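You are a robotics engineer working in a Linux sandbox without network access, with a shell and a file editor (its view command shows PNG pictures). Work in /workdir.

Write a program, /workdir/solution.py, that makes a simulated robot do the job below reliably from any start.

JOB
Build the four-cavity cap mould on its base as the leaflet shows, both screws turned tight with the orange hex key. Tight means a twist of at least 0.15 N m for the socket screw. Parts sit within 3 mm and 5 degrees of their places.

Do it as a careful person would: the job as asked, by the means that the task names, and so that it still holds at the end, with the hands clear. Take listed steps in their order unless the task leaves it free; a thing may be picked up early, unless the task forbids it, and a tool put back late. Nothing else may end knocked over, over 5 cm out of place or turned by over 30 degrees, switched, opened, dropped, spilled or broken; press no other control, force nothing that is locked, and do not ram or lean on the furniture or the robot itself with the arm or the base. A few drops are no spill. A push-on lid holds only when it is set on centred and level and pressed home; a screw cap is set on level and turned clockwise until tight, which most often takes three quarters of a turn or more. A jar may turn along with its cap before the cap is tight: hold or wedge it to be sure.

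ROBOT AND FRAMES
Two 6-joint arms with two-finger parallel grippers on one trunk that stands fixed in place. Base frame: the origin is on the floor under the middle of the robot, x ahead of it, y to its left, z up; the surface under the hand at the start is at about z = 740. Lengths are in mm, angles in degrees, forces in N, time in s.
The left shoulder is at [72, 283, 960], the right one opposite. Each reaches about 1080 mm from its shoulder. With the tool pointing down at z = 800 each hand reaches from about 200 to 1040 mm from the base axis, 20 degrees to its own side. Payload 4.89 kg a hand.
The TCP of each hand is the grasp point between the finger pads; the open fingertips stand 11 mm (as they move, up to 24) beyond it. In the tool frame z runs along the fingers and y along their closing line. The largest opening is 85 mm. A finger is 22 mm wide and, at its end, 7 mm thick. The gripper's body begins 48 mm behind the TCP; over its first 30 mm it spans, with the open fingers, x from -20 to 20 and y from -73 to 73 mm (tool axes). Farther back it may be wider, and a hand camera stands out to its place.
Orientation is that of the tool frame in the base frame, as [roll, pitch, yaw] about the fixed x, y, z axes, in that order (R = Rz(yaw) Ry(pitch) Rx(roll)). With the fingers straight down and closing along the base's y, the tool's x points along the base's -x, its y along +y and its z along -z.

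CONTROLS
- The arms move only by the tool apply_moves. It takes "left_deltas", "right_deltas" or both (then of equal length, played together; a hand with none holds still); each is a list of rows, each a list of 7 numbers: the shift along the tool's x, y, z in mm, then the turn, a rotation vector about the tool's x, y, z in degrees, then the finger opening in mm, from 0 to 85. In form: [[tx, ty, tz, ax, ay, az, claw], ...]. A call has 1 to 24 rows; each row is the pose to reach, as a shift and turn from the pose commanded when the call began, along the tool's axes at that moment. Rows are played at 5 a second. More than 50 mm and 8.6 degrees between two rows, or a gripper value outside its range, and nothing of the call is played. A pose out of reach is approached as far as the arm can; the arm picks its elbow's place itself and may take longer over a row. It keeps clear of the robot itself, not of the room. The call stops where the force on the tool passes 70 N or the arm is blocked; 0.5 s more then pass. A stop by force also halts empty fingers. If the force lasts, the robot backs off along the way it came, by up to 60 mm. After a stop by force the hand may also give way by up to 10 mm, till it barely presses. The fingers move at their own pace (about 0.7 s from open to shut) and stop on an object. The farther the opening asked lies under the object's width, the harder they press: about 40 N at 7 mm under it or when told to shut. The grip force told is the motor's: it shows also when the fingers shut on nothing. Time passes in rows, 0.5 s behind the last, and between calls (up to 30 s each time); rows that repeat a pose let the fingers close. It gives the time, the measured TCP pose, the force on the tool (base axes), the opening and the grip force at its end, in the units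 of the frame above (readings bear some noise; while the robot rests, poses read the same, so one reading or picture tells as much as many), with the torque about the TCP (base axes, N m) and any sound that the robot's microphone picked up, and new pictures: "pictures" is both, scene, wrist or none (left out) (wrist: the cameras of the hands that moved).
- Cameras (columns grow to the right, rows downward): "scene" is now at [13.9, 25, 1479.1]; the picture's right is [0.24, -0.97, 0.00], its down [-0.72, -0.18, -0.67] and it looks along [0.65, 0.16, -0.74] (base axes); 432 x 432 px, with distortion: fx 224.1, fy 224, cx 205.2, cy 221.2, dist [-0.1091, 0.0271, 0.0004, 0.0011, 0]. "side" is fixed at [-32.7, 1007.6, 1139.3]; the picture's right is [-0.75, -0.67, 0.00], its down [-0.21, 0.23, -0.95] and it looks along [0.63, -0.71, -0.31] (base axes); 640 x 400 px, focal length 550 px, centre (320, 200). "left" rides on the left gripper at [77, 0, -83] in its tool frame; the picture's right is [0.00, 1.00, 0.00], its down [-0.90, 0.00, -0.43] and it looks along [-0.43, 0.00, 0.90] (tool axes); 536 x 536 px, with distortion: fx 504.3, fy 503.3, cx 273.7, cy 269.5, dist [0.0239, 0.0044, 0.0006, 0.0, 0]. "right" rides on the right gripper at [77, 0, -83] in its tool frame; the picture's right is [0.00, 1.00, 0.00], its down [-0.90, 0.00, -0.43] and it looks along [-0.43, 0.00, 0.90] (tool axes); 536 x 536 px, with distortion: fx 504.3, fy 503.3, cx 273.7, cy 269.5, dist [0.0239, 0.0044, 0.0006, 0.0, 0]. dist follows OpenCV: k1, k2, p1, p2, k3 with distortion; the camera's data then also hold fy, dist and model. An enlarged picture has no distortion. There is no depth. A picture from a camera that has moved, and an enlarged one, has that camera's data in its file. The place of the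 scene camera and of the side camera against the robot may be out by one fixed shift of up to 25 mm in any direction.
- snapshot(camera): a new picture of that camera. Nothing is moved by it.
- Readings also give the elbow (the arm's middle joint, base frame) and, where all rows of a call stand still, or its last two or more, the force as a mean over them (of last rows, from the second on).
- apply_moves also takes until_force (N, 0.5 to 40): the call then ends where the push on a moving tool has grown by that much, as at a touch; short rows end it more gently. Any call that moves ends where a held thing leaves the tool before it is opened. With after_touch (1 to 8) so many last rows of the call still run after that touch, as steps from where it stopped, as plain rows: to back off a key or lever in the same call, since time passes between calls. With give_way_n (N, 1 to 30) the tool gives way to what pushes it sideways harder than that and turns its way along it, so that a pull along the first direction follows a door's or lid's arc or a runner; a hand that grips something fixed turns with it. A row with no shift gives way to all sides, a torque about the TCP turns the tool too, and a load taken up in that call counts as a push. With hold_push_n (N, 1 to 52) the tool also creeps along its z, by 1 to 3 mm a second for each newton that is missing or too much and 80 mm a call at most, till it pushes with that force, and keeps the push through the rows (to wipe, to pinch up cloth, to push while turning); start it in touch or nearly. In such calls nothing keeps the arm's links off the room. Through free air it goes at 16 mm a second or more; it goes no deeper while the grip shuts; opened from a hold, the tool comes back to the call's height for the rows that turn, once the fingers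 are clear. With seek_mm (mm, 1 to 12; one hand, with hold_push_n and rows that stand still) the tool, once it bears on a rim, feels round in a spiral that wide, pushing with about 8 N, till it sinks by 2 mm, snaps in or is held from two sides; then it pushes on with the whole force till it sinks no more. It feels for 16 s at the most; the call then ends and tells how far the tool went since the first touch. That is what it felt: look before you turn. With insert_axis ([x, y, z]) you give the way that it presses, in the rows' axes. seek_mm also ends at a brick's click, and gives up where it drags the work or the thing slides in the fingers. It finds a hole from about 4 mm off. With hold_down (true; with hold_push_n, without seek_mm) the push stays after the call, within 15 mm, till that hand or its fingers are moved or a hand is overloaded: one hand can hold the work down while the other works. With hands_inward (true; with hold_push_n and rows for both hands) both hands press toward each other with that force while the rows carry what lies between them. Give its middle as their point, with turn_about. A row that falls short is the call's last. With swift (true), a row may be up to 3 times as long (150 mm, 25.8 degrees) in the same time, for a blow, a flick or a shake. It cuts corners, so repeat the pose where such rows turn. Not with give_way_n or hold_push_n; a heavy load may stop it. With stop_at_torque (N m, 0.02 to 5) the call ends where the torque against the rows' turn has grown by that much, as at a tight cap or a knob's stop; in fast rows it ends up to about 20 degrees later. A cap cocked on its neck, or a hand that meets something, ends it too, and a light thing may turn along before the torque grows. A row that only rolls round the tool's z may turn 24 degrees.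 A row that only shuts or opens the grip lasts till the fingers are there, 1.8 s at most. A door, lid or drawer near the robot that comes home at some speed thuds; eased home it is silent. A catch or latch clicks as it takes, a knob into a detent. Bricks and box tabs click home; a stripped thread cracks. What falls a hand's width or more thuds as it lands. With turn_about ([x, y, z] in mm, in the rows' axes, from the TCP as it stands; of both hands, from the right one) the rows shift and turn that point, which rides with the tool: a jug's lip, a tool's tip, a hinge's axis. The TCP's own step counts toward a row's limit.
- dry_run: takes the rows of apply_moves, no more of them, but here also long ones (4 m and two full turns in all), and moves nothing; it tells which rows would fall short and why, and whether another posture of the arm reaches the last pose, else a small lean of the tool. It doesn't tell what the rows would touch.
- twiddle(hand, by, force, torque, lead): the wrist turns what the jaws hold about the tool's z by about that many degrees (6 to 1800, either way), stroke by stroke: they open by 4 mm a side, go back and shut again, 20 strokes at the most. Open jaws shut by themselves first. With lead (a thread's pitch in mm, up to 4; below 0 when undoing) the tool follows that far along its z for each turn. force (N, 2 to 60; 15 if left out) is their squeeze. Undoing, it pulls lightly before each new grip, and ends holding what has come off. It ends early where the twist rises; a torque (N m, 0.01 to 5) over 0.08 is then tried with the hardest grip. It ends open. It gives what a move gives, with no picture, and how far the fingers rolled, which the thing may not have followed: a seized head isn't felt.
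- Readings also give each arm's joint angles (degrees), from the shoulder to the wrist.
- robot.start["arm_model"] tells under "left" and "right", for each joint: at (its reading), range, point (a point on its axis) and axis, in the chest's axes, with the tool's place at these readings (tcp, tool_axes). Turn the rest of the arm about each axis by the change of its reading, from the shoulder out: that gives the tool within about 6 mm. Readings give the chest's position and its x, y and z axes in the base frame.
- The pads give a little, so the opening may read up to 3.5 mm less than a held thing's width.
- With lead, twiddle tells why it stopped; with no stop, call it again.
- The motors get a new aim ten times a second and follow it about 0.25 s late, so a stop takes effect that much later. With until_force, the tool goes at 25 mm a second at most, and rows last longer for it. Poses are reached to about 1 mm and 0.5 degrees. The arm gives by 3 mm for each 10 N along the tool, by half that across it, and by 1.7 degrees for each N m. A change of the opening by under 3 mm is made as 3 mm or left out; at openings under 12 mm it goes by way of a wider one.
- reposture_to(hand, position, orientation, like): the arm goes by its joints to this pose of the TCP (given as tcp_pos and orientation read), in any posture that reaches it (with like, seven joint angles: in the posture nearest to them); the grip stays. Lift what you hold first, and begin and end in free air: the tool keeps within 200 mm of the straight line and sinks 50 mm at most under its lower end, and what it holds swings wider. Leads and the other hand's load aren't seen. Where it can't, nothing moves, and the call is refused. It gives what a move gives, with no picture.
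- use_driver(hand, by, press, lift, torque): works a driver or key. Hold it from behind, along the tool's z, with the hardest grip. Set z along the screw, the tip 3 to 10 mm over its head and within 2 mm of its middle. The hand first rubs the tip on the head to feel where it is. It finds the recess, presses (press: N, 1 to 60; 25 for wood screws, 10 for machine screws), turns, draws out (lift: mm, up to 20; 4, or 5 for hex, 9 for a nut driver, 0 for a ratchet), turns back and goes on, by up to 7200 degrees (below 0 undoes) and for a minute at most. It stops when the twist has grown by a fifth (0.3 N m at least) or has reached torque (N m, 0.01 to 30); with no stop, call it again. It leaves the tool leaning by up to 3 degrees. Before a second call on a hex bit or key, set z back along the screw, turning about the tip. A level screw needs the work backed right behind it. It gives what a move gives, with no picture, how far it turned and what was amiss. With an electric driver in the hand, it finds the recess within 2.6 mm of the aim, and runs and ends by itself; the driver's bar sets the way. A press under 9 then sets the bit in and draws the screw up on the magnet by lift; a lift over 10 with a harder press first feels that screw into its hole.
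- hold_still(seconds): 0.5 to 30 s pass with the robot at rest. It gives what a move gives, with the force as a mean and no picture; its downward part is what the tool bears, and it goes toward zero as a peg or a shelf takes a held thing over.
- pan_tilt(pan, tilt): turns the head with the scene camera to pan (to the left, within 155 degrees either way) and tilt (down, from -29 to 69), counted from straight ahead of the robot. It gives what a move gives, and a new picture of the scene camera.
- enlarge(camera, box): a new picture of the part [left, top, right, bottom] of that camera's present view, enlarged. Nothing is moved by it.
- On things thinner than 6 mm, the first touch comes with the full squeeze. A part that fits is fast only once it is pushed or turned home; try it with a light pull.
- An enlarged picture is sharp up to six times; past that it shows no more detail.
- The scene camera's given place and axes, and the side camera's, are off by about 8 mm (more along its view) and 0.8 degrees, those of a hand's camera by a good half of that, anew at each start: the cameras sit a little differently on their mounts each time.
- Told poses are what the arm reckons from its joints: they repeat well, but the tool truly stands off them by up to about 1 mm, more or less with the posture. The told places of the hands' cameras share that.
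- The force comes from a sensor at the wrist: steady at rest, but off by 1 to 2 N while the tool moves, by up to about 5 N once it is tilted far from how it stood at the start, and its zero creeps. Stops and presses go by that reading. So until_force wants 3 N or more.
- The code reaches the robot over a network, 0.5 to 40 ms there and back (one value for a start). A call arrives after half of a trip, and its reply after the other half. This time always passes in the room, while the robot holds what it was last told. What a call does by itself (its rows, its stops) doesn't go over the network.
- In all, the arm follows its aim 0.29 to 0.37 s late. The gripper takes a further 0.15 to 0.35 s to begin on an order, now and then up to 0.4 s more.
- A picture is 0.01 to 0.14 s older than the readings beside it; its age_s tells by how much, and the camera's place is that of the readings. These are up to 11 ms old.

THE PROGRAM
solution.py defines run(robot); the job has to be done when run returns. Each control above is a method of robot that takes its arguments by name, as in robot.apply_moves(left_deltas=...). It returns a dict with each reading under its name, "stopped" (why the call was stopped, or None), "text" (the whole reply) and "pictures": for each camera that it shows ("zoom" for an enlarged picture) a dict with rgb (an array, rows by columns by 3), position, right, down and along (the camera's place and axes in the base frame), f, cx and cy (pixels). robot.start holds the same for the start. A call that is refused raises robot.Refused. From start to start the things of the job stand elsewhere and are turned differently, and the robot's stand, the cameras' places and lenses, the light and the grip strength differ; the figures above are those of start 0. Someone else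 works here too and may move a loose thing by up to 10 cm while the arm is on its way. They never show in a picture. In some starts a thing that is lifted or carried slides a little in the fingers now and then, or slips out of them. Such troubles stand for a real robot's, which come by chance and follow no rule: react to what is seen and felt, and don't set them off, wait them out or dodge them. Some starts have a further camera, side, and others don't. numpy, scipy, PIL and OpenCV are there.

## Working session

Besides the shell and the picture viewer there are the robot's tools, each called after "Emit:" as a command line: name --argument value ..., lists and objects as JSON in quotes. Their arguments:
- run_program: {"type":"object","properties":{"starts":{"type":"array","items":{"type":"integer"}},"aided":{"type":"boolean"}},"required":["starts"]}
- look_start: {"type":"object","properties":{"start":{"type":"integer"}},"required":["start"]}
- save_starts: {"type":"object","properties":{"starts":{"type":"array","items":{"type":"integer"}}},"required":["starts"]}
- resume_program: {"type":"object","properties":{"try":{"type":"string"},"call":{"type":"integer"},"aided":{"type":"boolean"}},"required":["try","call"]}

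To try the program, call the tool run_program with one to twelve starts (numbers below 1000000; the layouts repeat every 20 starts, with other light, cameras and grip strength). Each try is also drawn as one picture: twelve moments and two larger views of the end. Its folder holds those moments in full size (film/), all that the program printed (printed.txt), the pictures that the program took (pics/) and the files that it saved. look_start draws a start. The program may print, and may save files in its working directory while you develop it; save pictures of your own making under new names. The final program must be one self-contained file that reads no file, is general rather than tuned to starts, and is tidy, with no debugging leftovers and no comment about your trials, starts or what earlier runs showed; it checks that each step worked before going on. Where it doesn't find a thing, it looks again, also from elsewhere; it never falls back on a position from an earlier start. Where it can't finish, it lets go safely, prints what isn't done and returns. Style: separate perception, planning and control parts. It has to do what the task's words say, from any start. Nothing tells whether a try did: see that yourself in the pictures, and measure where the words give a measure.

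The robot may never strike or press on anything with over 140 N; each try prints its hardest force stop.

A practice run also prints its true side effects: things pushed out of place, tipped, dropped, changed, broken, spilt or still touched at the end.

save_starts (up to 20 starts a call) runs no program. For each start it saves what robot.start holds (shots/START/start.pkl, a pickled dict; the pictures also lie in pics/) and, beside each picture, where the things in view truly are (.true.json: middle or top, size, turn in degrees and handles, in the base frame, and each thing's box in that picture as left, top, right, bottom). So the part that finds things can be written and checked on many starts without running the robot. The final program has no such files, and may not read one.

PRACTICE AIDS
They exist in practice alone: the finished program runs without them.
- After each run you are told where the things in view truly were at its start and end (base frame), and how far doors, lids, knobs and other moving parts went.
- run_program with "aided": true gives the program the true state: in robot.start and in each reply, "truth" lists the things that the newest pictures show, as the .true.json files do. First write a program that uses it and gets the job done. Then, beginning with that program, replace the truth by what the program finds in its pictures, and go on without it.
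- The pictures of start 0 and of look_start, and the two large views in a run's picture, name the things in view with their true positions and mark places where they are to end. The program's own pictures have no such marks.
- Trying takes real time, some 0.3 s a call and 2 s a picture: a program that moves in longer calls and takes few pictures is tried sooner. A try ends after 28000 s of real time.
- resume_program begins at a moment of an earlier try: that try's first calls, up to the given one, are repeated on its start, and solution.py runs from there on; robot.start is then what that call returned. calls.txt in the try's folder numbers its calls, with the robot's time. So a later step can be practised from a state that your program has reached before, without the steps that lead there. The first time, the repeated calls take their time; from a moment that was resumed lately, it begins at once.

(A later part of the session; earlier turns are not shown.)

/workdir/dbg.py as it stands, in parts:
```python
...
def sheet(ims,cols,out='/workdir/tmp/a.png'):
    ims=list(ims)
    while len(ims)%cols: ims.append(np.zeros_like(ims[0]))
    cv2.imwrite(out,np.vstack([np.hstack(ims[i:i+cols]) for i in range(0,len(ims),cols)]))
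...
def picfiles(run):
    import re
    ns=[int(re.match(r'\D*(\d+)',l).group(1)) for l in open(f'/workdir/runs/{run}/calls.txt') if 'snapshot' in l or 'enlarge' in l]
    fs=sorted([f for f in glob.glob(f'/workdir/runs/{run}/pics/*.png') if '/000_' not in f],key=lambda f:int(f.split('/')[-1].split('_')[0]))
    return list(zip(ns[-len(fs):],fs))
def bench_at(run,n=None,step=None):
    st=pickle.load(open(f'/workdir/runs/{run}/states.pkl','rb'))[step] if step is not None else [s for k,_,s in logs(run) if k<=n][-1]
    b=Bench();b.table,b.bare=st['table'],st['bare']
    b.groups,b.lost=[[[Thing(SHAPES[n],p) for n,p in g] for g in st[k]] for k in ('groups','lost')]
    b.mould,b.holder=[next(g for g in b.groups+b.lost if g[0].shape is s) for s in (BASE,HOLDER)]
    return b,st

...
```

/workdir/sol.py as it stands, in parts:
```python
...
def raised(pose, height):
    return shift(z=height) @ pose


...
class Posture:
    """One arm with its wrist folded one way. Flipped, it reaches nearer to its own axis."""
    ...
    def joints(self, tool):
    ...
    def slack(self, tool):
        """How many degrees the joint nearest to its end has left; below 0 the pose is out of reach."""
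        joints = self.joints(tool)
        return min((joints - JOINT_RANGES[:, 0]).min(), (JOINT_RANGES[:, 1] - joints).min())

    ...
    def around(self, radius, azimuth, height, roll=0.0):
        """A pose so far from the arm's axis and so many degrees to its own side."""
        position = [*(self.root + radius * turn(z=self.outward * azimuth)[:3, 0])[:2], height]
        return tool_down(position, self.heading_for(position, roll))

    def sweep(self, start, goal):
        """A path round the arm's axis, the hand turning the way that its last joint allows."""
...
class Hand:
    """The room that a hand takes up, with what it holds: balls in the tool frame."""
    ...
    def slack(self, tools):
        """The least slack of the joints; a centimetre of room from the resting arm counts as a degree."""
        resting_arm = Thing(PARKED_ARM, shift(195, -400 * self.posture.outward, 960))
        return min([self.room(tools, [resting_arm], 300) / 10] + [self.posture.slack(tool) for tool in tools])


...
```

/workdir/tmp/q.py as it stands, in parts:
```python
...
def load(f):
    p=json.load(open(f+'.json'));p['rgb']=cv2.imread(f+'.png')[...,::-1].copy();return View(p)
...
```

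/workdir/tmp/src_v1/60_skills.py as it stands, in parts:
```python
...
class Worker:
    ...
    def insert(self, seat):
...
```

```bash
cd /workdir && cat src/70_job.py dev.py dbg.py lg.sh sumry.sh ed.py build.py
```

```text
# ======================================================================================
# The job
# ======================================================================================

ATTEMPTS = 8


def persist(worker, step):
    """Repeats a step until it has worked. At every other attempt a held thing is taken afresh."""
    for attempt in range(ATTEMPTS):
        try:
            if attempt and (attempt % 2 == 0 or worker.bench.mould in worker.bench.lost):
                worker.put_down()
            if attempt and not worker.held:
                worker.look_over(worker.arm.pose[:3, 3])
            for seat in worker.bench.vacated():
                worker.install(seat)
            return step()
        except Mishap as mishap:
            if attempt == ATTEMPTS - 1:
                raise
            print(f"{mishap}; trying again")


def steps_of(worker):
    def fitting(seats):
        return [(f"fit the {seat.shape.name}", partial(worker.install, seat)) for seat in seats]

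    return ([("find the parts", worker.take_stock)] + fitting(BEFORE_TIGHTENING)
            + [("tighten a screw", partial(worker.tighten, number)) for number in range(2)]
            + [("put the key back", worker.put_key_back)] + fitting(AFTER_TIGHTENING))


def run(robot):
    worker = Worker(robot)
    steps = steps_of(worker)
    try:
        while steps:
            persist(worker, steps[0][1])
            del steps[0]
    except (Mishap, robot.Refused) as mishap:
        print(f"Stopped: {mishap}. Not done: " + ", ".join(name for name, _ in steps))
    else:
        print("The mould is built.")
    with suppress(Mishap, robot.Refused):
        worker.put_down()
        worker.park()
# ---------------- development tail ----------------
import pickle, time, os, json
np.set_printoptions(precision=2, suppress=True, linewidth=200)
CFG = json.load(open('/workdir/cfg.json'))
SEATS = BEFORE_TIGHTENING + AFTER_TIGHTENING
SHAPES = {s.name: s for s in list(globals().values()) if isinstance(s, Shape)}


class Counted:
    def __init__(self, robot):
        self._r, self.n = robot, 0
    def __getattr__(self, name):
        a = getattr(self._r, name)
        if name in ('start', 'Refused'):
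            return a
        def call(**k):
            self.n += 1
            r = a(**k)
            if r.get('stopped') and 'force on the tool changed' not in r['stopped'] and 'sank' not in r['stopped'] or 'out of reach' in r['text'] or 'fall short' in r['text'] or 'sound' in r['text']:
                print('   !', self.n, ' | '.join(l for l in r['text'].split('\n') if not l.startswith(('left_', 'right_', 'chest', 'head', 'time', 'left joints', 'right joints')))[:260])
            return r
        return call


def _note(self, *values, pivot=None):
    out = []
    for v in values:
        if isinstance(v, Fit):
            p = self.arm.pose if pivot is None else pivot
            out.append('%.2f/%d %s' % (v.support, v.count, step_of(inverse(p) @ v.move @ p).round(2) + 0))
        else:
            out.append('%.2f' % v if isinstance(v, float) else str(v)[:60])
    print('  ', self.robot.n, *out)
    if values[0] in ('hold', 'refit', 'trim', 'tip', 'update'):
        LOG.append((self.robot.n, values[:1], _state(self)))
Worker.note = _note
LOG = []


def _state(w):
    b = w.bench
    return dict(table=b.table, things=[(t.shape.name, t.pose) for t in b.things], mould=[b.things.index(t) for t in b.mould if t in b.things], bare=b.bare,
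                groups=[[(t.shape.name, t.pose) for t in g] for g in b.groups], lost=[[(t.shape.name, t.pose) for t in g] for g in b.lost],
                seated=[(SEATS.index(s), b.mould.index(t)) for s, t in b.seated.items() if t in b.mould], side=w.arm.side, held=w.held and (w.held.shape.name, w.held.pose), n=w.robot.n, opening=w.arm.opening,
                arms={s: dict(cam=dict(a.camera.__dict__), claw=a.claw, bias=a.bias, looks=a.looks, commanded=a.commanded, agreements=a.agreements) for s, a in w.arms.items()})


def _restore(w, st):
    b = w.bench
    b.table, b.bare = st['table'], st['bare'] if st['bare'].shape[1] == 2 else st['bare'][st['bare'][:, 2] > 35, :2]
    if 'groups' in st:
        b.groups, b.lost = [[[Thing(SHAPES[n], p) for n, p in g] for g in st[k]] for k in ('groups', 'lost')]
    else:
        things = [Thing(SHAPES[n], p) for n, p in st['things']]
        mould = [things[i] for i in st['mould']]
        holder = [t for t in things if t.shape is HOLDER] + [t for t in things if t.shape in (PILLAR, SPRUE, KEY) and t not in mould]
        b.groups, b.lost = [mould, holder] + [[t] for t in things if t not in mould + holder], []
    b.mould, b.holder = [next(g for g in b.groups + b.lost if g[0].shape is s) for s in (BASE, HOLDER)]
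    b.seated = {SEATS[i]: b.mould[j] for i, j in st.get('seated', [])}
    w.arm, w.held = w.arms[st['side']], st['held'] and Thing(SHAPES[st['held'][0]], st['held'][1])
    w.robot.n += CFG.get('call', st['n'])
    for s, d in st['arms'].items():
        d = dict(d)
        w.arms[s].camera.__dict__.update(d.pop('cam'))
        if length((d['commanded'] - w.arms[s].pose)[:3, 3]) > 2:
            d.update(commanded=w.arms[s].pose, claw=0 if w.held and s == w.arm.side else w.arms[s].opening)
        w.arms[s].__dict__.update(d)


_steps_of, _run = steps_of, run


def steps_of(worker):
    steps = list(enumerate(_steps_of(worker)))
    if CFG.get('resume'):
        _restore(worker, pickle.load(open(f"/workdir/runs/{CFG['resume']}/states.pkl", 'rb'))[CFG['step']])
        steps = steps[CFG['step']:]
    if CFG.get('script'):
        steps = [(CFG['step'], ('script', lambda: exec(open('/workdir/tmp/' + CFG['script']).read(), {**globals(), 'w': worker})))]
    steps = [s for s in steps if s[0] < CFG.get('until', 99)]
    states = {}
    def wrapped(i, name, step):
        def go():
            states.setdefault(i, _state(worker))
            pickle.dump(states, open('states.pkl', 'wb'))
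            print(f"#{i} {name} call {worker.robot.n} t {worker.arm.reading['time']} {worker.arm.side}")
            try:
                step()
            finally:
                states[i + 1] = _state(worker)
                pickle.dump(states, open('states.pkl', 'wb'))
                pickle.dump(LOG, open('log.pkl', 'wb'))
            if i == 0:
                print('table', worker.bench.table, [step_of(a.camera.mount) for a in worker.arms.values()], [a.bias for a in worker.arms.values()], [g[0].shape.name for g in worker.bench.lost])
        return go
    return [(name, wrapped(i, name, step)) for i, (name, step) in steps]


def run(robot):
    import io, contextlib, traceback
    t = time.time()
    with open('log.txt', 'w', buffering=1) as f, contextlib.redirect_stdout(f):
        try:
            _run(Counted(robot))
        except Exception:
            print('CRASH', traceback.format_exc()[-1200:])
    lines = open('log.txt').read().split('\n')
    print('\n'.join(l[:200] for l in lines if l and not l.startswith(('  ', '#', 'table')))[-900:], '| seeks', sum(' seek ' in l for l in lines), '| real %.0f s' % (time.time() - t))
import numpy as np,cv2,pickle,json,glob,time
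from sol import *
np.set_printoptions(precision=2,suppress=True,linewidth=170)
def draw(view,things,others=(),held=False,scale=1,crop=None,col=(0,255,0),img=None,text=None):
    im=cv2.resize(view.rgb[...,::-1],None,fx=scale,fy=scale,interpolation=cv2.INTER_CUBIC) if img is None else img
    if things:
        e=visible_edges(view,things,others,held)
        for p in (view.project(e[:,0])+.5)*scale: cv2.circle(im,(int(p[0]),int(p[1])),1 if scale>1 else 0,col,-1)
    if crop:
        c=((view.project(things[0].middle)+.5)*scale).astype(int);im=cv2.copyMakeBorder(im,*[crop]*4,0);c=np.clip(c,0,int(536*scale))
        im=im[c[1]+crop//2:c[1]+crop//2+crop,c[0]+crop//2:c[0]+crop//2+crop].copy()
    if text: cv2.putText(im,text,(3,14),0,.45,(0,255,255))
    return im
def sheet(ims,cols,out='/workdir/tmp/a.png'):
    ims=list(ims)
    while len(ims)%cols: ims.append(np.zeros_like(ims[0]))
    cv2.imwrite(out,np.vstack([np.hstack(ims[i:i+cols]) for i in range(0,len(ims),cols)]))
def truth(n):
    return json.load(open(glob.glob(f'/workdir/shots/{n%20}/pics/*scene.true.json')[0]))['things']
def survey(n):
    d=pickle.load(open(glob.glob(f'/workdir/runs/*_start{n}/survey.pkl')[-1],'rb'))
    cams={'left':Camera(),'right':Camera()};views=[View(p,cams[p['side']],85) for p in d]
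    for c in cams.values(): c.learn_wood([v for v in views if v.camera is c])
    return views
def picture(path):
    p=json.load(open(path.replace('.png','.json')));p['rgb']=cv2.imread(path)[...,::-1].copy();return p
def cam1():
    cam=Camera();cam.mount=motion([3.9,3.87,-8.92,.49,.34,-.14]);cam.calibrated=True
    cam.learn_wood([View(p,cam,85) for p in pickle.load(open('/workdir/runs/003_start1/views.pkl','rb'))]);return cam
SHAPES={s.name:s for s in list(globals().values()) if isinstance(s,Shape)}
def logs(run): return pickle.load(open(f'/workdir/runs/{run}/log.pkl','rb'))
def moment(run,n,which=-1,zoom=False,log=None):
    """view, things, mould, held (base frame) for the note at call n"""
    st=[s for k,_,s in (log or logs(run)) if k==n][which]
    cam=Camera();cam.__dict__.update(st['arms'][st['side']]['cam'])
    name='zoom' if zoom else st['side']
    f=[p for k,p in picfiles(run) if k<=n and p.endswith(name+'.png')][-1]
    v=View(picture(f),cam,st['opening']);things=[Thing(SHAPES[a],p) for a,p in st['things']]
    return v,things,[things[i] for i in st['mould']],([Thing(SHAPES[st['held'][0]],v.tool@st['held'][1])] if st['held'] else [])
def show(run,ns,cols=3,scale=1.2,zoom=False):
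    ims=[]
    for n in ns:
        v,things,mould,held=moment(run,n,zoom=zoom)
        im=draw(v,things,held,scale=scale,text=f'{run} {n}')
        if held: draw(v,held,held=True,scale=scale,img=im,col=(255,0,255))
        ims.append(im)
    if cols: sheet(ims,cols)
    return ims
def picfiles(run):
    import re
    ns=[int(re.match(r'\D*(\d+)',l).group(1)) for l in open(f'/workdir/runs/{run}/calls.txt') if 'snapshot' in l or 'enlarge' in l]
    fs=sorted([f for f in glob.glob(f'/workdir/runs/{run}/pics/*.png') if '/000_' not in f],key=lambda f:int(f.split('/')[-1].split('_')[0]))
    return list(zip(ns[-len(fs):],fs))
def bench_at(run,n=None,step=None):
    st=pickle.load(open(f'/workdir/runs/{run}/states.pkl','rb'))[step] if step is not None else [s for k,_,s in logs(run) if k<=n][-1]
    b=Bench();b.table,b.bare=st['table'],st['bare']
    b.groups,b.lost=[[[Thing(SHAPES[n],p) for n,p in g] for g in st[k]] for k in ('groups','lost')]
    b.mould,b.holder=[next(g for g in b.groups+b.lost if g[0].shape is s) for s in (BASE,HOLDER)]
    return b,st

def layout(n):
    st=pickle.load(open('/workdir/tmp/layouts.pkl','rb'))[n]
    b=Bench();b.bare=st['bare'];b.groups,b.lost=[[Thing(SHAPES[a],p) for a,p in g] for g in st['groups']],[]
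    b.mould,b.holder=[next(g for g in b.groups if g[0].shape is s) for s in (BASE,HOLDER)]
    return b
#!/bin/bash
# compact log: lg.sh run [from-regex] [lines]
sed -n "/${2:-.}/,\$p" /workdir/runs/$1/log.txt | sed -E 's/ +/ /g; s/\[ /[/g; s/( -?0\.)+ ?\]/]/g; s/ \]/]/g; s/(core retainer|stripper|cavity) plate/\1/; s/(socket|guide|mould) //' | cut -c1-${4:-150} | head -${3:-60}
#!/bin/bash
for d in /workdir/runs/$1*; do echo "== $(basename $d) strokes $(grep -c stroke $d/log.txt)"; awk '/^#/{s=$1} / touch | seek | press /{ if ($2!="key" && ($2!="touch" || $3>1 || $3<-1.2) && ($2!="press" || $3>0.8 || $3<-0.8)) printf "%s%s %s; ", s, $2=="touch"?"":" "$2, $3=="seek"?"S"$4:$3}' $d/log.txt; echo; grep '!' $d/log.txt | grep -v "torque grew" | cut -c1-170; python3 /workdir/holds.py $(basename $d); done
def sub(path,*pairs):
    p='/workdir/src/'+[f for f in __import__('os').listdir('/workdir/src') if f.startswith(path)][0] if path[0].isdigit() else path
    s=open(p).read()
    for a,b in zip(pairs[::2],pairs[1::2]):
        if isinstance(a,tuple):
            assert s.count(a[0])==1,(s.count(a[0]),a[0]);i=s.index(a[0]);j=s.index(a[1],i+1) if a[1] else len(s);s=s[:i]+b+s[j:]
        else:
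            assert s.count(a)==1,(s.count(a),a);s=s.replace(a,b)
    open(p,'w').write(s)
import glob,sys
parts=sorted(glob.glob('/workdir/src/[0-9]*.py'))
text=''.join(open(p).read() for p in parts).rstrip()+'\n'
open('/workdir/sol.py','w').write(text)
if len(sys.argv)>1:
    for extra in sys.argv[1:]:
        if extra!='final': text+='\n\n'+open(extra).read()
    open('/workdir/solution.py','w').write(text)
```

```bash
cd /workdir && echo '{}' > cfg.json && ls runs | tail -30 && ./lg.sh 032_start54 "slipped" 50 && echo ------- && ./lg.sh 032_start46 "slipped" 40; cat tmp/t.py
```

```text
020_start1
020_start22
020_start27
020_start28
021_start28
022_start28
023_start28
024_start28
025_start28
026_start28
027_start40
027_start43
027_start44
027_start45
028_start44
029_start44
030_start40
031_start46
031_start50
031_start51
031_start52
032_start41
032_start46
032_start53
032_start54
032_start55
032_start56
032_start57
032_start58
033_start40
the core slipped out of the fingers; trying again
 93 update ['core']
 123 update ['core']
#1 fit the core call 123 t 225.6 left
 126 refit core 0.76/195 [-0.27 -0.07]
 128 refit core 0.75/193 [-0.12 0.13]
 134 refit base 0.74/161 [-0.14 -0.19 0. 0. 0. -0.02]
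 135 hold core 0.64/193 [0.15 0.04 -0.1 0.07 -0.08] 0.64/193 [0.55 0.06 -0.6 0.09 -0.25]
 140 touch 0.62 [0.4 -0.3 -1.] [-0. -0.11]
 143 trim core 0.60/160 [-0.25 -0.1]
#2 fit the core call 143 t 271.4 left
 146 refit core 0.79/194 [-0.63 0.26]
 148 refit core 0.77/194 [-0.36 0.11]
 154 refit base 0.78/229 [0. -0.22 0. 0. 0. 0.01]
 154 own 0.84/198 [-0.04 -0.21 0. 0. 0. 0.01]
 155 hold core 0.62/193 [0.93 0.06 0.23 0.04 -0.18] 0.62/193 [0.59 0.06 0.71 0.07]
 160 touch 1.19 [0.4 0.3 -0.9] [-0.11 0.05]
 163 trim core 0.63/160 [-0.43 -0.35]
#3 fit the core call 163 t 298.2 left
 166 refit core 0.75/195 [-0.47 0.48]
 168 refit core 0.74/194 [-0.15 -0.08]
 174 refit base 0.78/290 [-0.2 0.16 0. 0. 0. 0.01]
 174 own 0.86/231 [-0.18 0.18 0. 0. 0. -0.01]
 175 hold core 0.61/193 [0.02 0.05 -0.08 0.01 0.11] 0.60/193 [0.35 0.05 -0.47 0.02 0.18]
 180 touch 0.21 [0.1 -0.1 0.2] [0.5 0.22]
 183 trim core 0.59/160 [0.19 -0.42]
#4 fit the core call 183 t 326.8 left
the core was not found; trying again
 190 update ['core']
 221 update ['core']
#4 fit the core call 221 t 378.4 left
the core was not found; trying again
 227 update ['core']
 256 update ['core']
#4 fit the core call 256 t 439.8 left
the core was not found; trying again
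 262 update ['core']
 292 update []
#4 fit the core call 292 t 505.2 left
 297 refit core 0.18/186 [1.9 8.36 -1.1 -3.03 0. -5.23]
the core is not where it was; trying again
 304 update ['core']
 333 update ['core']
#4 fit the core call 333 t 587.7 right
the core was not found; trying again
 339 update ['core', 'stripper ring']
 369 update ['core']
#4 fit the core call 369 t 656.5 right
the core was not found; trying again
 375 update ['core']
-------
the pillar slipped out of the fingers; trying again
 382 update ['pillar']
the right arm has no clear way; trying again
the right arm has no clear way; trying again
the right arm has no clear way; trying again
the right arm has no clear way; trying again
the right arm has no clear way; trying again
the right arm has no clear way; trying again
Stopped: the right arm has no clear way. Not done: fit the pillar, fit the guide pillar, fit the stripper, fit the stripper ring, fit the stripper rin
import sys; sys.path.insert(0,'/workdir')
from dbg import *
from collections import Counter
D=pickle.load(open('/workdir/runs/033_start40/dry.pkl','rb'))
print(Counter((f,w) for f,c,ok,w,e in D))
def seg(p,a,b):
    t=np.clip((p-a)@(b-a)/((b-a)@(b-a)),0,1);return length(p-a-t[:,None]*(b-a))
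def feats(P,h,t):
    c=h.centres([t])[0];az=P.wrist(t)[0];ahead,across=turn(z=az)[:3,:2].T;sh=np.radians(P.joints(t)[1])
    S=P.root-138*across;d=ahead*np.sin(sh)+UP*np.cos(sh)
    out=[]
    for a,b in ((S,S+400*d),(P.root,S),(P.root-160*UP,P.root+20*UP)):
        g=seg(c,a,b)-h.radii;out+=[g[:-8].min(),*g[-8:]]
    return out
bad=[];good=[]
for f,c,ok,w,e in D:
    P=Posture('left',f);h=Hand(P,c)
    good+=[feats(P,h,t) for t in ok[-2:]]
    if w and 'body' in w: bad.append((feats(P,h,e),f,e,P.joints(e)))
good=np.array(good);B=np.array([b[0] for b in bad])
print('cols: fingers cam b1 b2 -150 -195 -242 w2 w1')
print(good.min(0).reshape(3,-1).round());print(B.min(0).reshape(3,-1).round())
m=(B-np.minimum(good.min(0),75)).min(1)
print(np.percentile(m,[5,25,50,75,90,95,100]), Counter((B-np.minimum(good.min(0),75)).argmin(1)))
for x,b in list(sorted(zip(m,bad),key=lambda p:-p[0]))[:60:3]: print(round(x),b[1],b[2][:3,3].round(),b[3].round(),round(lean_and_heading(b[2])[1]),lean_and_heading(b[2])[0].round())
```

```bash
cd /workdir && ls runs/032_start54 runs/032_start54/film | head -40; python3 -c "
from dbg import *
ims=[]
run='032_start54'
pf=picfiles(run)
for n,f in pf:
    if 78<=n<=123 or n in (297,):
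        im=cv2.imread(f); im=cv2.resize(im,(400,400)); cv2.putText(im,str(n),(5,20),0,.7,(0,255,255),2); ims.append(im)
sheet(ims,5)
print(len(ims))
"; grep -n -i "core" runs/032_start54/*.txt | grep -v log.txt | head
```

```text
runs/032_start54:
calls.txt
film
film.png
log.pkl
log.txt
pics
printed.txt
solution.py
states.pkl

runs/032_start54/film:
00_0s.png
01_24s.png
02_74s.png
03_114s.png
04_167s.png
05_210s.png
06_261s.png
07_324s.png
08_419s.png
09_561s.png
10_684s.png
11_835s.png
13
runs/032_start54/printed.txt:1:the core is not where it was; trying again
runs/032_start54/printed.txt:2:the core slipped out of the fingers; trying again
runs/032_start54/printed.txt:3:the core was not found; trying again
runs/032_start54/printed.txt:4:the core was not found; trying again
runs/032_start54/printed.txt:5:the core was not found; trying again
runs/032_start54/printed.txt:6:the core is not where it was; trying again
runs/032_start54/printed.txt:7:the core was not found; trying again
runs/032_start54/printed.txt:8:the core was not found; trying again
runs/032_start54/printed.txt:9:the core is not where it was; trying again
runs/032_start54/printed.txt:10:Stopped: the core was not found. Not done: fit the core, fit the core retainer plate, fit the socket screw, fit the socket screw, tighten a screw, tighten a screw, put the key back, fit the guide pill | seeks 0 | real 1318 s
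```

View /workdir/tmp/a.png

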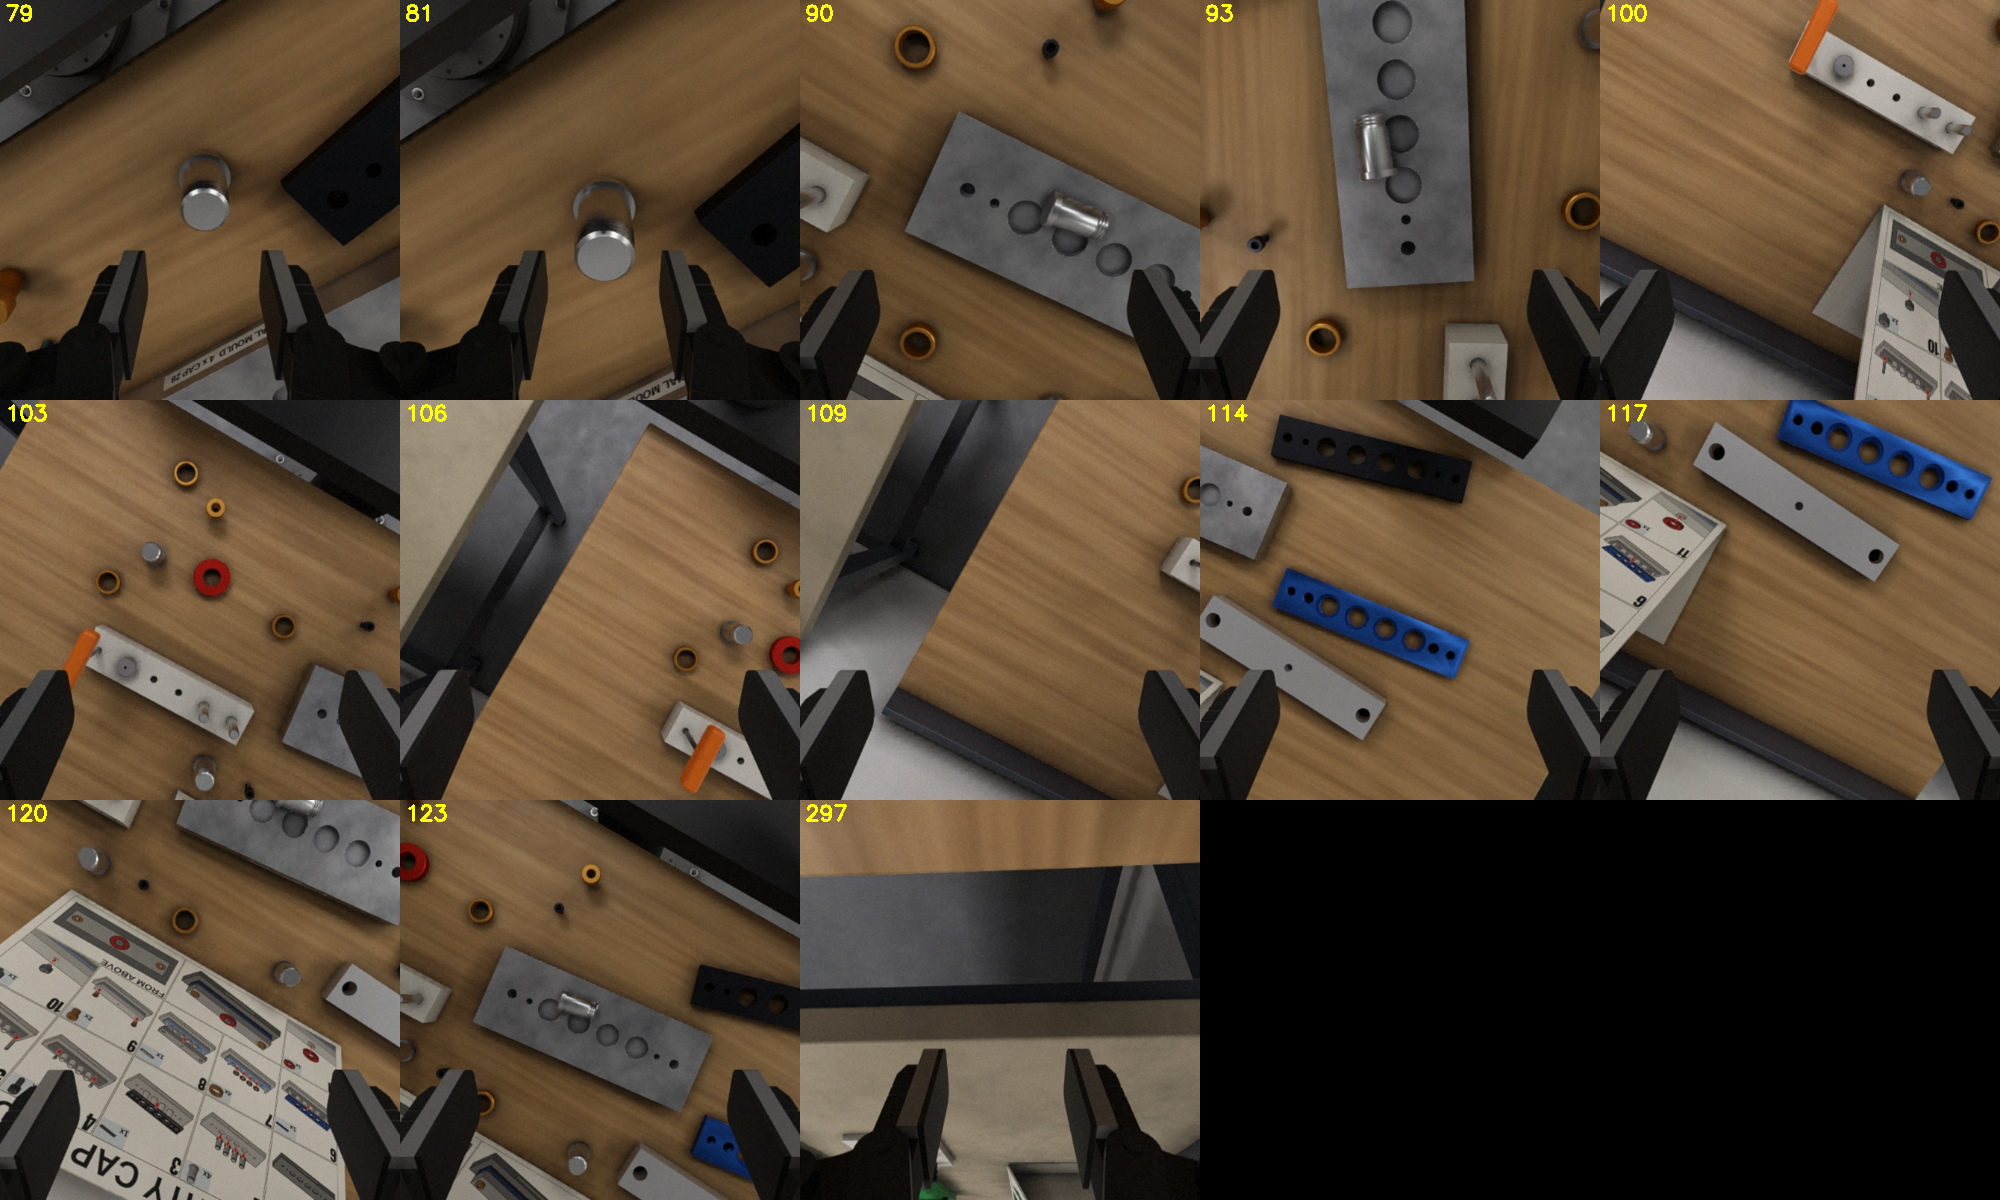

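```bash
cd /workdir && for d in runs/02[0-9]* runs/03*; do if [ -f $d/log.txt ]; then n=$(grep -c '^#' $d/log.txt); echo "$(basename $d) steps $n: $(grep -v '^  \|^#\|^table' $d/log.txt | cut -c1-60 | sed 's/; trying again//' | uniq -c | tr -s ' ' | tr '\n' '|' | cut -c1-330)"; fi; done; grep -h -B1 "slipped" runs/03*/log.txt runs/027*/log.txt | cut -c1-250
```

```text
020_start1 steps 14:  1 the hex key stopped -1.9 mm from its level| 1 the hex key stopped -2.3 mm from its level| 1 the hex key stopped -2.4 mm from its level| 1 Stopped: the hex key stopped -2.3 mm from its level. Not don|
020_start22 steps 12:  1 the fingers did not close on the core| 3 there is no clear way| 1 Stopped: there is no clear way. Not done: fit the socket scr|
020_start27 steps 15:  1 the fingers did not close on the core| 1 the key did not enter the screw| 3 the screw does not come tight| 1 Stopped: the screw does not come tight. Not done: tighten a |
020_start28 steps 11:  1 the fingers did not close on the socket screw| 2 the socket screw does not stay in its place| 1 Stopped: the socket screw does not stay in its place. Not do|
023_start28 steps 8:  1 the socket screw is not where it was| 6 no hand can get at the socket screw| 1 Stopped: no hand can get at the socket screw. Not done: fit |
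024_start28 steps 3:  1 the socket screw is not where it was| 1 CRASH Traceback (most recent call last):| 1 <run_path>.Mishap: the key has slid in the fingers| 1 | 1 During handling of the above exception, another exception oc| 1 | 1 Traceback (most recent call last):| 1 _pickle.PicklingError: Can't pickle <class '<run_path>.Fit'>| 1 |
025_start28 steps 1:  1 hold [ -1.15 -0.73 -117.25 -0. 3. 0. ]| 1 roll 150 0.78 [ 0. -1.22 0.06] [ 0.56 -0.32 0.07] 56| 1 roll 105 0.80 [-0. -0.59 0.09] [-0.5 -0.62 -0.16] 11| 1 roll 60 0.86 [-0. -0.04 0.22] [-0.65 -0.14 0.15] -34| 1 roll 15 0.84 [ 0. -0.03 0.34] [-0.46 0.79 -0.06] -79| 1 roll -30 0.76 [ 0. -0.21 0.4 ] [0.2 0.18 0.14] -124| 1 roll -
026_start28 steps 17:  1 the stripper plate stopped -3.6 mm from its level; trying ag| 1 the fingers met something beside the locating ring; trying a| 1 The mould is built.|
027_start40 steps 27:  1 the stripper plate stopped 26.6 mm from its level; trying ag| 1 the left arm fell short| 1 the stripper ring slipped out of the fingers| 1 the locating ring slipped out of the fingers| 1 The mould is built.|
027_start43 steps 23:  1 The mould is built.|
027_start44 steps 27:  1 the core retainer plate has slid in the fingers; trying agai| 1 the stripper ring slipped out of the fingers| 1 the fingers did not close on the stripper ring| 6 the right arm fell short| 1 Stopped: the right arm fell short. Not done: fit the strippe|
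027_start45 steps 23:  1 The mould is built.|
028_start44 steps 1:  1 [[ -0.95 0.26 -0.2 313.77]| 1 [ 0.25 0.97 0.05 -391.69]| 1 [ 0.21 0. -0.98 770.61]| 1 [ 0. 0. 0. 1. ]] 48.8 [ 0.3 -0.5 -1. ]| 1 time: 895.5| 1 left_tcp_pos: [247.8, 773.9, 1069.9]| 1 left_orientation: [180.0, 0.0, -98.3]| 1 left_force: [-0.4, -0.3, 1.0]| 1 left_mean force: [0.06, -0.41, 0.65]| 1 left_wrist_torque: [0.05, -0.0
029_start44 steps 1:  1 left [ 374.28 -202.64 769.4 ] 48.8| 1 tips touch table at 21.48768899537572 model 21.17 48.8| 1 32.8 [-0.3 -0.3 1.1] 28.9 24.587688995375743| 1 32.8| 1 (0, 0, 60) [-0.15 0.1 0.53] [ 0. -0.3 0. ] 0.0| 1 (20, 0, 0) [-0.8 0.5 0. ] [-0. 0.2 -0. ] 0.0| 1 (-20, 0, 0) [0.5 0.15 0.1 ] [-0. -0. -0.] 0.0| 1 (0, 0, -30) [ 0.23 -0. -0.23
030_start40 steps 1:  1 21 True 0.2026684284210205 every row is in reach| 1 True| 1 36 True 0.18808221817016602 every row is in reach| 1 True| 1 35 False 0.2992222309112549 left hand would fall short: row | 1 37 True 0.1942126750946045 every row is in reach| 1 True| 1 The mould is built.|
031_start46 steps 14:  7 the key's tip was not made out| 1 Stopped: the hex key slipped out of the fingers. Not done: t|
031_start50 steps 23:  1 The mould is built.|
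031_start51 steps 23:  1 The mould is built.|
031_start52 steps 13:  6 the key's tip was not made out| 1 the hex key slipped out of the fingers| 1 CRASH Traceback (most recent call last):| 1 IndexError: list index out of range| 1 |
032_start41 steps 24:  1 the core is not where it was| 1 The mould is built.|
032_start46 steps 12:  1 the guide pillar slipped out of the fingers| 6 the right arm has no clear way| 1 Stopped: the right arm has no clear way. Not done: fit the g|
032_start53 steps 26:  2 the socket screw is not where it was| 1 the stripper ring is not where it was| 1 The mould is built.|
032_start54 steps 14:  1 the core is not where it was| 1 the core slipped out of the fingers| 3 the core was not found| 1 the core is not where it was| 2 the core was not found| 1 the core is not where it was| 1 Stopped: the core was not found. Not done: fit the core, fit|
032_start55 steps 28:  1 the fingers met something beside the socket screw; trying ag| 1 the hex key was not seen in the holder| 1 the key has slid in the fingers| 2 the stripper ring slipped out of the fingers| 1 The mould is built.|
032_start56 steps 24:  1 the core retainer plate is not where it was| 1 The mould is built.|
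032_start57 steps 23:  1 The mould is built.|
032_start58 steps 16:  1 the fingers met something beside the core retainer plate; tr| 7 the left arm has no clear way| 1 Stopped: the left arm has no clear way. Not done: fit the so|
033_start40 steps 1:  1 765| 1 The mould is built.|
   ! 419 stopped in row 7 (right hand): the held thing left the tool; the commanded pose is now the measured one
Stopped: the hex key slipped out of the fingers. Not done: tighten a screw, put the key back, fit the guide pillar, fit the guide pillar, fit the stripper plate, fit the stripper ring, fit the stripper ring, fit the stripper ring, fit the stripper ri
--
   ! 350 stopped in row 11 (left hand): the held thing left the tool; the commanded pose is now the measured one
the hex key slipped out of the fingers; trying again
--
   ! 375 stopped in row 3 (left hand): the held thing left the tool; the commanded pose is now the measured one
the guide pillar slipped out of the fingers; trying again
--
   ! 86 stopped in row 10 (left hand): the held thing left the tool; the commanded pose is now the measured one
the core slipped out of the fingers; trying again
--
   ! 609 stopped in row 3 (right hand): the held thing left the tool; the commanded pose is now the measured one
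the stripper ring slipped out of the fingers; trying again
--
   ! 624 stopped in row 3 (right hand): the held thing left the tool; the commanded pose is now the measured one
the stripper ring slipped out of the fingers; trying again
--
#16 fit the stripper ring call 389 t 843.4 left
the stripper ring slipped out of the fingers; trying again
--
   ! 528 left joints allow a turn about the tool's z of: [210.0, -130.0] | stopped in row 9 (left hand): the held thing left the tool; the commanded pose is now the measured one
the locating ring slipped out of the fingers; trying again
--
   ! 386 left joints allow a turn about the tool's z of: [150.0, -190.0] | stopped in row 4 (left hand): the held thing left the tool; the commanded pose is now the measured one
the stripper ring slipped out of the fingers; trying again
```

```bash
cd /workdir && python3 tmp/t.py | tail -32; cat > tmp/u.py <<'E'
import sys; sys.path.insert(0,'/workdir')
from dbg import *
b,st=bench_at('032_start46',step=12)
a=st['arms']['right'];P=Posture('right');h=Hand(P,85)
print(a['commanded'][:3,3],P.joints(a['commanded']),h.slack([a['commanded']]),P.slack(a['commanded']))
g=P.around(400,62,b.table+330)
for z in (0,50,100,200):
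    ac=P.sweep(raised(a['commanded'],z),raised(g,max(0,a['commanded'][2,3]+z-g[2,3])));print([round(h.slack([t]),1) for t in ac])
E
python3 tmp/u.py; python3 -c "
import json,glob
d=json.load(open(glob.glob('/workdir/shots/0/pics/*scene.true.json')[0]))
for t in d['things']: print(t)"
```

```text
Counter({(False, "the arm would meet the robot's body"): 320, (True, "the arm would meet the robot's body"): 235, (False, None): 126, (True, None): 70, (True, 'joint 4 at its end (1 is at the shoulder)'): 11, (False, 'the arm would meet the other arm'): 2, (True, "the arm can't take that pose from this posture"): 1})
cols: fingers cam b1 b2 -150 -195 -242 w2 w1
[[ 76.  70.  80.  86.  79.  68.  52.  81. 134.]
 [ 67.  53.  80.  83.  81.  79.  73.  93.  93.]
 [ 84.  71. 111. 122. 119. 124. 121. 136.  82.]]
[[ 75.  68.  80.  84.  79.  68.  52.  80. 133.]
 [ 67.  53.  80.  83.  80.  79.  73.  92.  92.]
 [ 78.  70. 106. 118. 115. 122. 120. 136.  82.]]
[  1.61   6.7    9.88  17.11  46.94 144.57 260.58] Counter({np.int64(0): 180, np.int64(7): 85, np.int64(6): 72, np.int64(26): 66, np.int64(1): 50, np.int64(9): 33, np.int64(4): 15, np.int64(18): 14, np.int64(19): 10, np.int64(15): 10, np.int64(3): 8, np.int64(12): 3, np.int64(10): 3, np.int64(5): 3, np.int64(11): 2, np.int64(2): 1})
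261 False [201. -60. 773.] [51. 40.  0. 95. 91. 76. 14.] -32 [24. 38. -0.]
223 False [194. -76. 769.] [ 56.  27.   0. 116. 133.  83.  34.] -22 [ 4. 11. -0.]
218 False [212. -90. 811.] [ 59.  22.   0. 117. 140.  90. 123.] 64 [ 0. -0.  0.]
203 False [212. -43. 777.] [ 62.  25.   0. 122. 143. 102. 105.] 43 [ 8. -9.  0.]
182 False [220. -75. 771.] [ 52.  25.   0. 127. 159.  80. -56.] -109 [-11.   4.   0.]
172 True [221. 123. 788.] [  52.   38.    0.  106.  -53. -109.  -48.] 77 [24. -6.  0.]
161 True [220. 123. 775.] [ 43.  33.   0. 111. -45. -96. -32.] 105 [12.  3. -0.]
159 False [211. -47. 784.] [ 57.  22.   0. 133. 166.  92.  11.] -46 [-9. -8.  0.]
157 True [220. 123. 787.] [  46.   30.    0.  113.  -42. -101.  -64.] 69 [11. -4.  0.]
145 True [ 71. 123. 992.] [  82.    6.    0.  110.  -64. -115.   89.] -172 [  3. -25.   0.]
132 True [194. 123. 804.] [ 41.  22.   0. 121. -38. -90.  64.] -157 [-0.  0.  0.]
129 True [183. 123. 789.] [ 43.  23.   0. 122. -35. -90.  33.] 170 [ 0.  0. -0.]
126 True [122. 123. 966.] [  83.    1.    0.  122.  -38. -131.   62.] 166 [-11. -44.   0.]
110 True [202. 123. 811.] [ 41.  14.   0. 127. -27. -90.   1.] 141 [-8. -9.  0.]
105 True [213. 123. 804.] [  18.   23.    0.  127.  -36.  -66. -105.] 58 [-21.  13.   0.]
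95 True [228. 123. 772.] [ 17.  24.   0. 131. -24. -65.  94.] -103 [-24.   6.   0.]
71 False [207. 502. 769.] [-60.  13.   0. 146. 115. 102. -12.] 43 [-31.  33.   0.]
56 False [388. 382. 990.] [-61. -54.   0. 150.  90.  45.  82.] 145 [-26. -37.   0.]
52 False [190. 489. 800.] [-45.   4.   0. 149. 112. 112. -24.] 13 [-10.  44.   0.]
43 False [188. 454. 768.] [-40.  10.   0. 152. 120. 109. -20.] 13 [-10.  44.   0.]
[ 247.91 -773.24 1069.15] [-81.55 -15.07   0.   113.76  98.69  90.01   0.02] 30.0 50.24135416659715
[30.0, 30.0]
[30.0, 30.0]
[30.0, 30.0]
[30.0, 30.0]
{'name': 'mould base', 'centre': [563.0, 207.0, 752.0], 'size': [300.0, 110.0, 25.0], 'yaw': -105.0, 'tilt': 0, 'foot_top_z': [740.0, 765.0], 'box': [149, 210, 229, 261]}
{'name': 'core retainer plate', 'centre': [362.0, 450.0, 746.0], 'size': [268.0, 56.0, 12.0], 'yaw': -89.0, 'tilt': 0, 'foot_top_z': [740.0, 752.0], 'box': [74, 249, 147, 279]}
{'name': 'stripper plate', 'centre': [524.0, 554.0, 746.0], 'size': [268.0, 56.0, 12.0], 'yaw': -99.0, 'tilt': 0, 'foot_top_z': [740.0, 752.0], 'box': [79, 212, 137, 242]}
{'name': 'cavity plate', 'centre': [722.0, 572.0, 753.0], 'size': [268.0, 56.0, 26.0], 'yaw': 76.0, 'tilt': 0, 'foot_top_z': [740.0, 766.0], 'box': [100, 180, 151, 208]}
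{'name': 'core', 'centre': [688.0, 46.0, 764.0], 'size': [30.0, 30.0, 48.0], 'yaw': 9.0, 'tilt': 0, 'foot_top_z': [740.0, 788.0], 'box': [229, 211, 236, 223]}
{'name': 'stripper ring', 'centre': [373.0, -118.0, 746.0], 'size': [33.0, 33.0, 12.0], 'yaw': 98.0, 'tilt': 0, 'foot_top_z': [740.0, 752.0], 'box': [262, 291, 273, 302]}
{'name': 'core', 'centre': [347.0, 146.0, 764.0], 'size': [30.0, 30.0, 48.0], 'yaw': -172.0, 'tilt': 0, 'foot_top_z': [740.0, 788.0], 'box': [183, 277, 192, 291]}
{'name': 'stripper ring', 'centre': [706.0, -229.0, 746.0], 'size': [33.0, 33.0, 12.0], 'yaw': -107.0, 'tilt': 0, 'foot_top_z': [740.0, 752.0], 'box': [294, 224, 301, 231]}
{'name': 'core', 'centre': [431.0, -9.0, 764.0], 'size': [30.0, 30.0, 48.0], 'yaw': 103.0, 'tilt': 0, 'foot_top_z': [740.0, 788.0], 'box': [232, 265, 242, 279]}
{'name': 'stripper ring', 'centre': [504.0, -53.0, 746.0], 'size': [33.0, 33.0, 12.0], 'yaw': -118.0, 'tilt': 0, 'foot_top_z': [740.0, 752.0], 'box': [247, 255, 257, 264]}
{'name': 'core', 'centre': [419.0, -257.0, 764.0], 'size': [30.0, 30.0, 48.0], 'yaw': 45.0, 'tilt': 0, 'foot_top_z': [740.0, 788.0], 'box': [304, 283, 317, 297]}
{'name': 'stripper ring', 'centre': [504.0, -205.0, 746.0], 'size': [33.0, 33.0, 12.0], 'yaw': -47.0, 'tilt': 0, 'foot_top_z': [740.0, 752.0], 'box': [288, 263, 298, 273]}
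{'name': 'guide pillar', 'centre': [615.0, -20.0, 783.0], 'size': [12.0, 12.0, 77.0], 'yaw': -90.0, 'tilt': 0, 'foot_top_z': [745.0, 822.0], 'box': [246, 221, 250, 232]}
{'name': 'guide bush', 'centre': [410.0, 243.0, 756.0], 'size': [24.0, 25.0, 32.0], 'yaw': 140.0, 'tilt': 0, 'foot_top_z': [740.0, 772.0], 'box': [162, 258, 170, 268]}
{'name': 'guide pillar', 'centre': [615.0, -60.0, 783.0], 'size': [12.0, 12.0, 77.0], 'yaw': -90.0, 'tilt': 0, 'foot_top_z': [745.0, 822.0], 'box': [256, 223, 261, 233]}
{'name': 'guide bush', 'centre': [695.0, -29.0, 756.0], 'size': [24.0, 25.0, 32.0], 'yaw': 23.0, 'tilt': 0, 'foot_top_z': [740.0, 772.0], 'box': [248, 215, 255, 224]}
```

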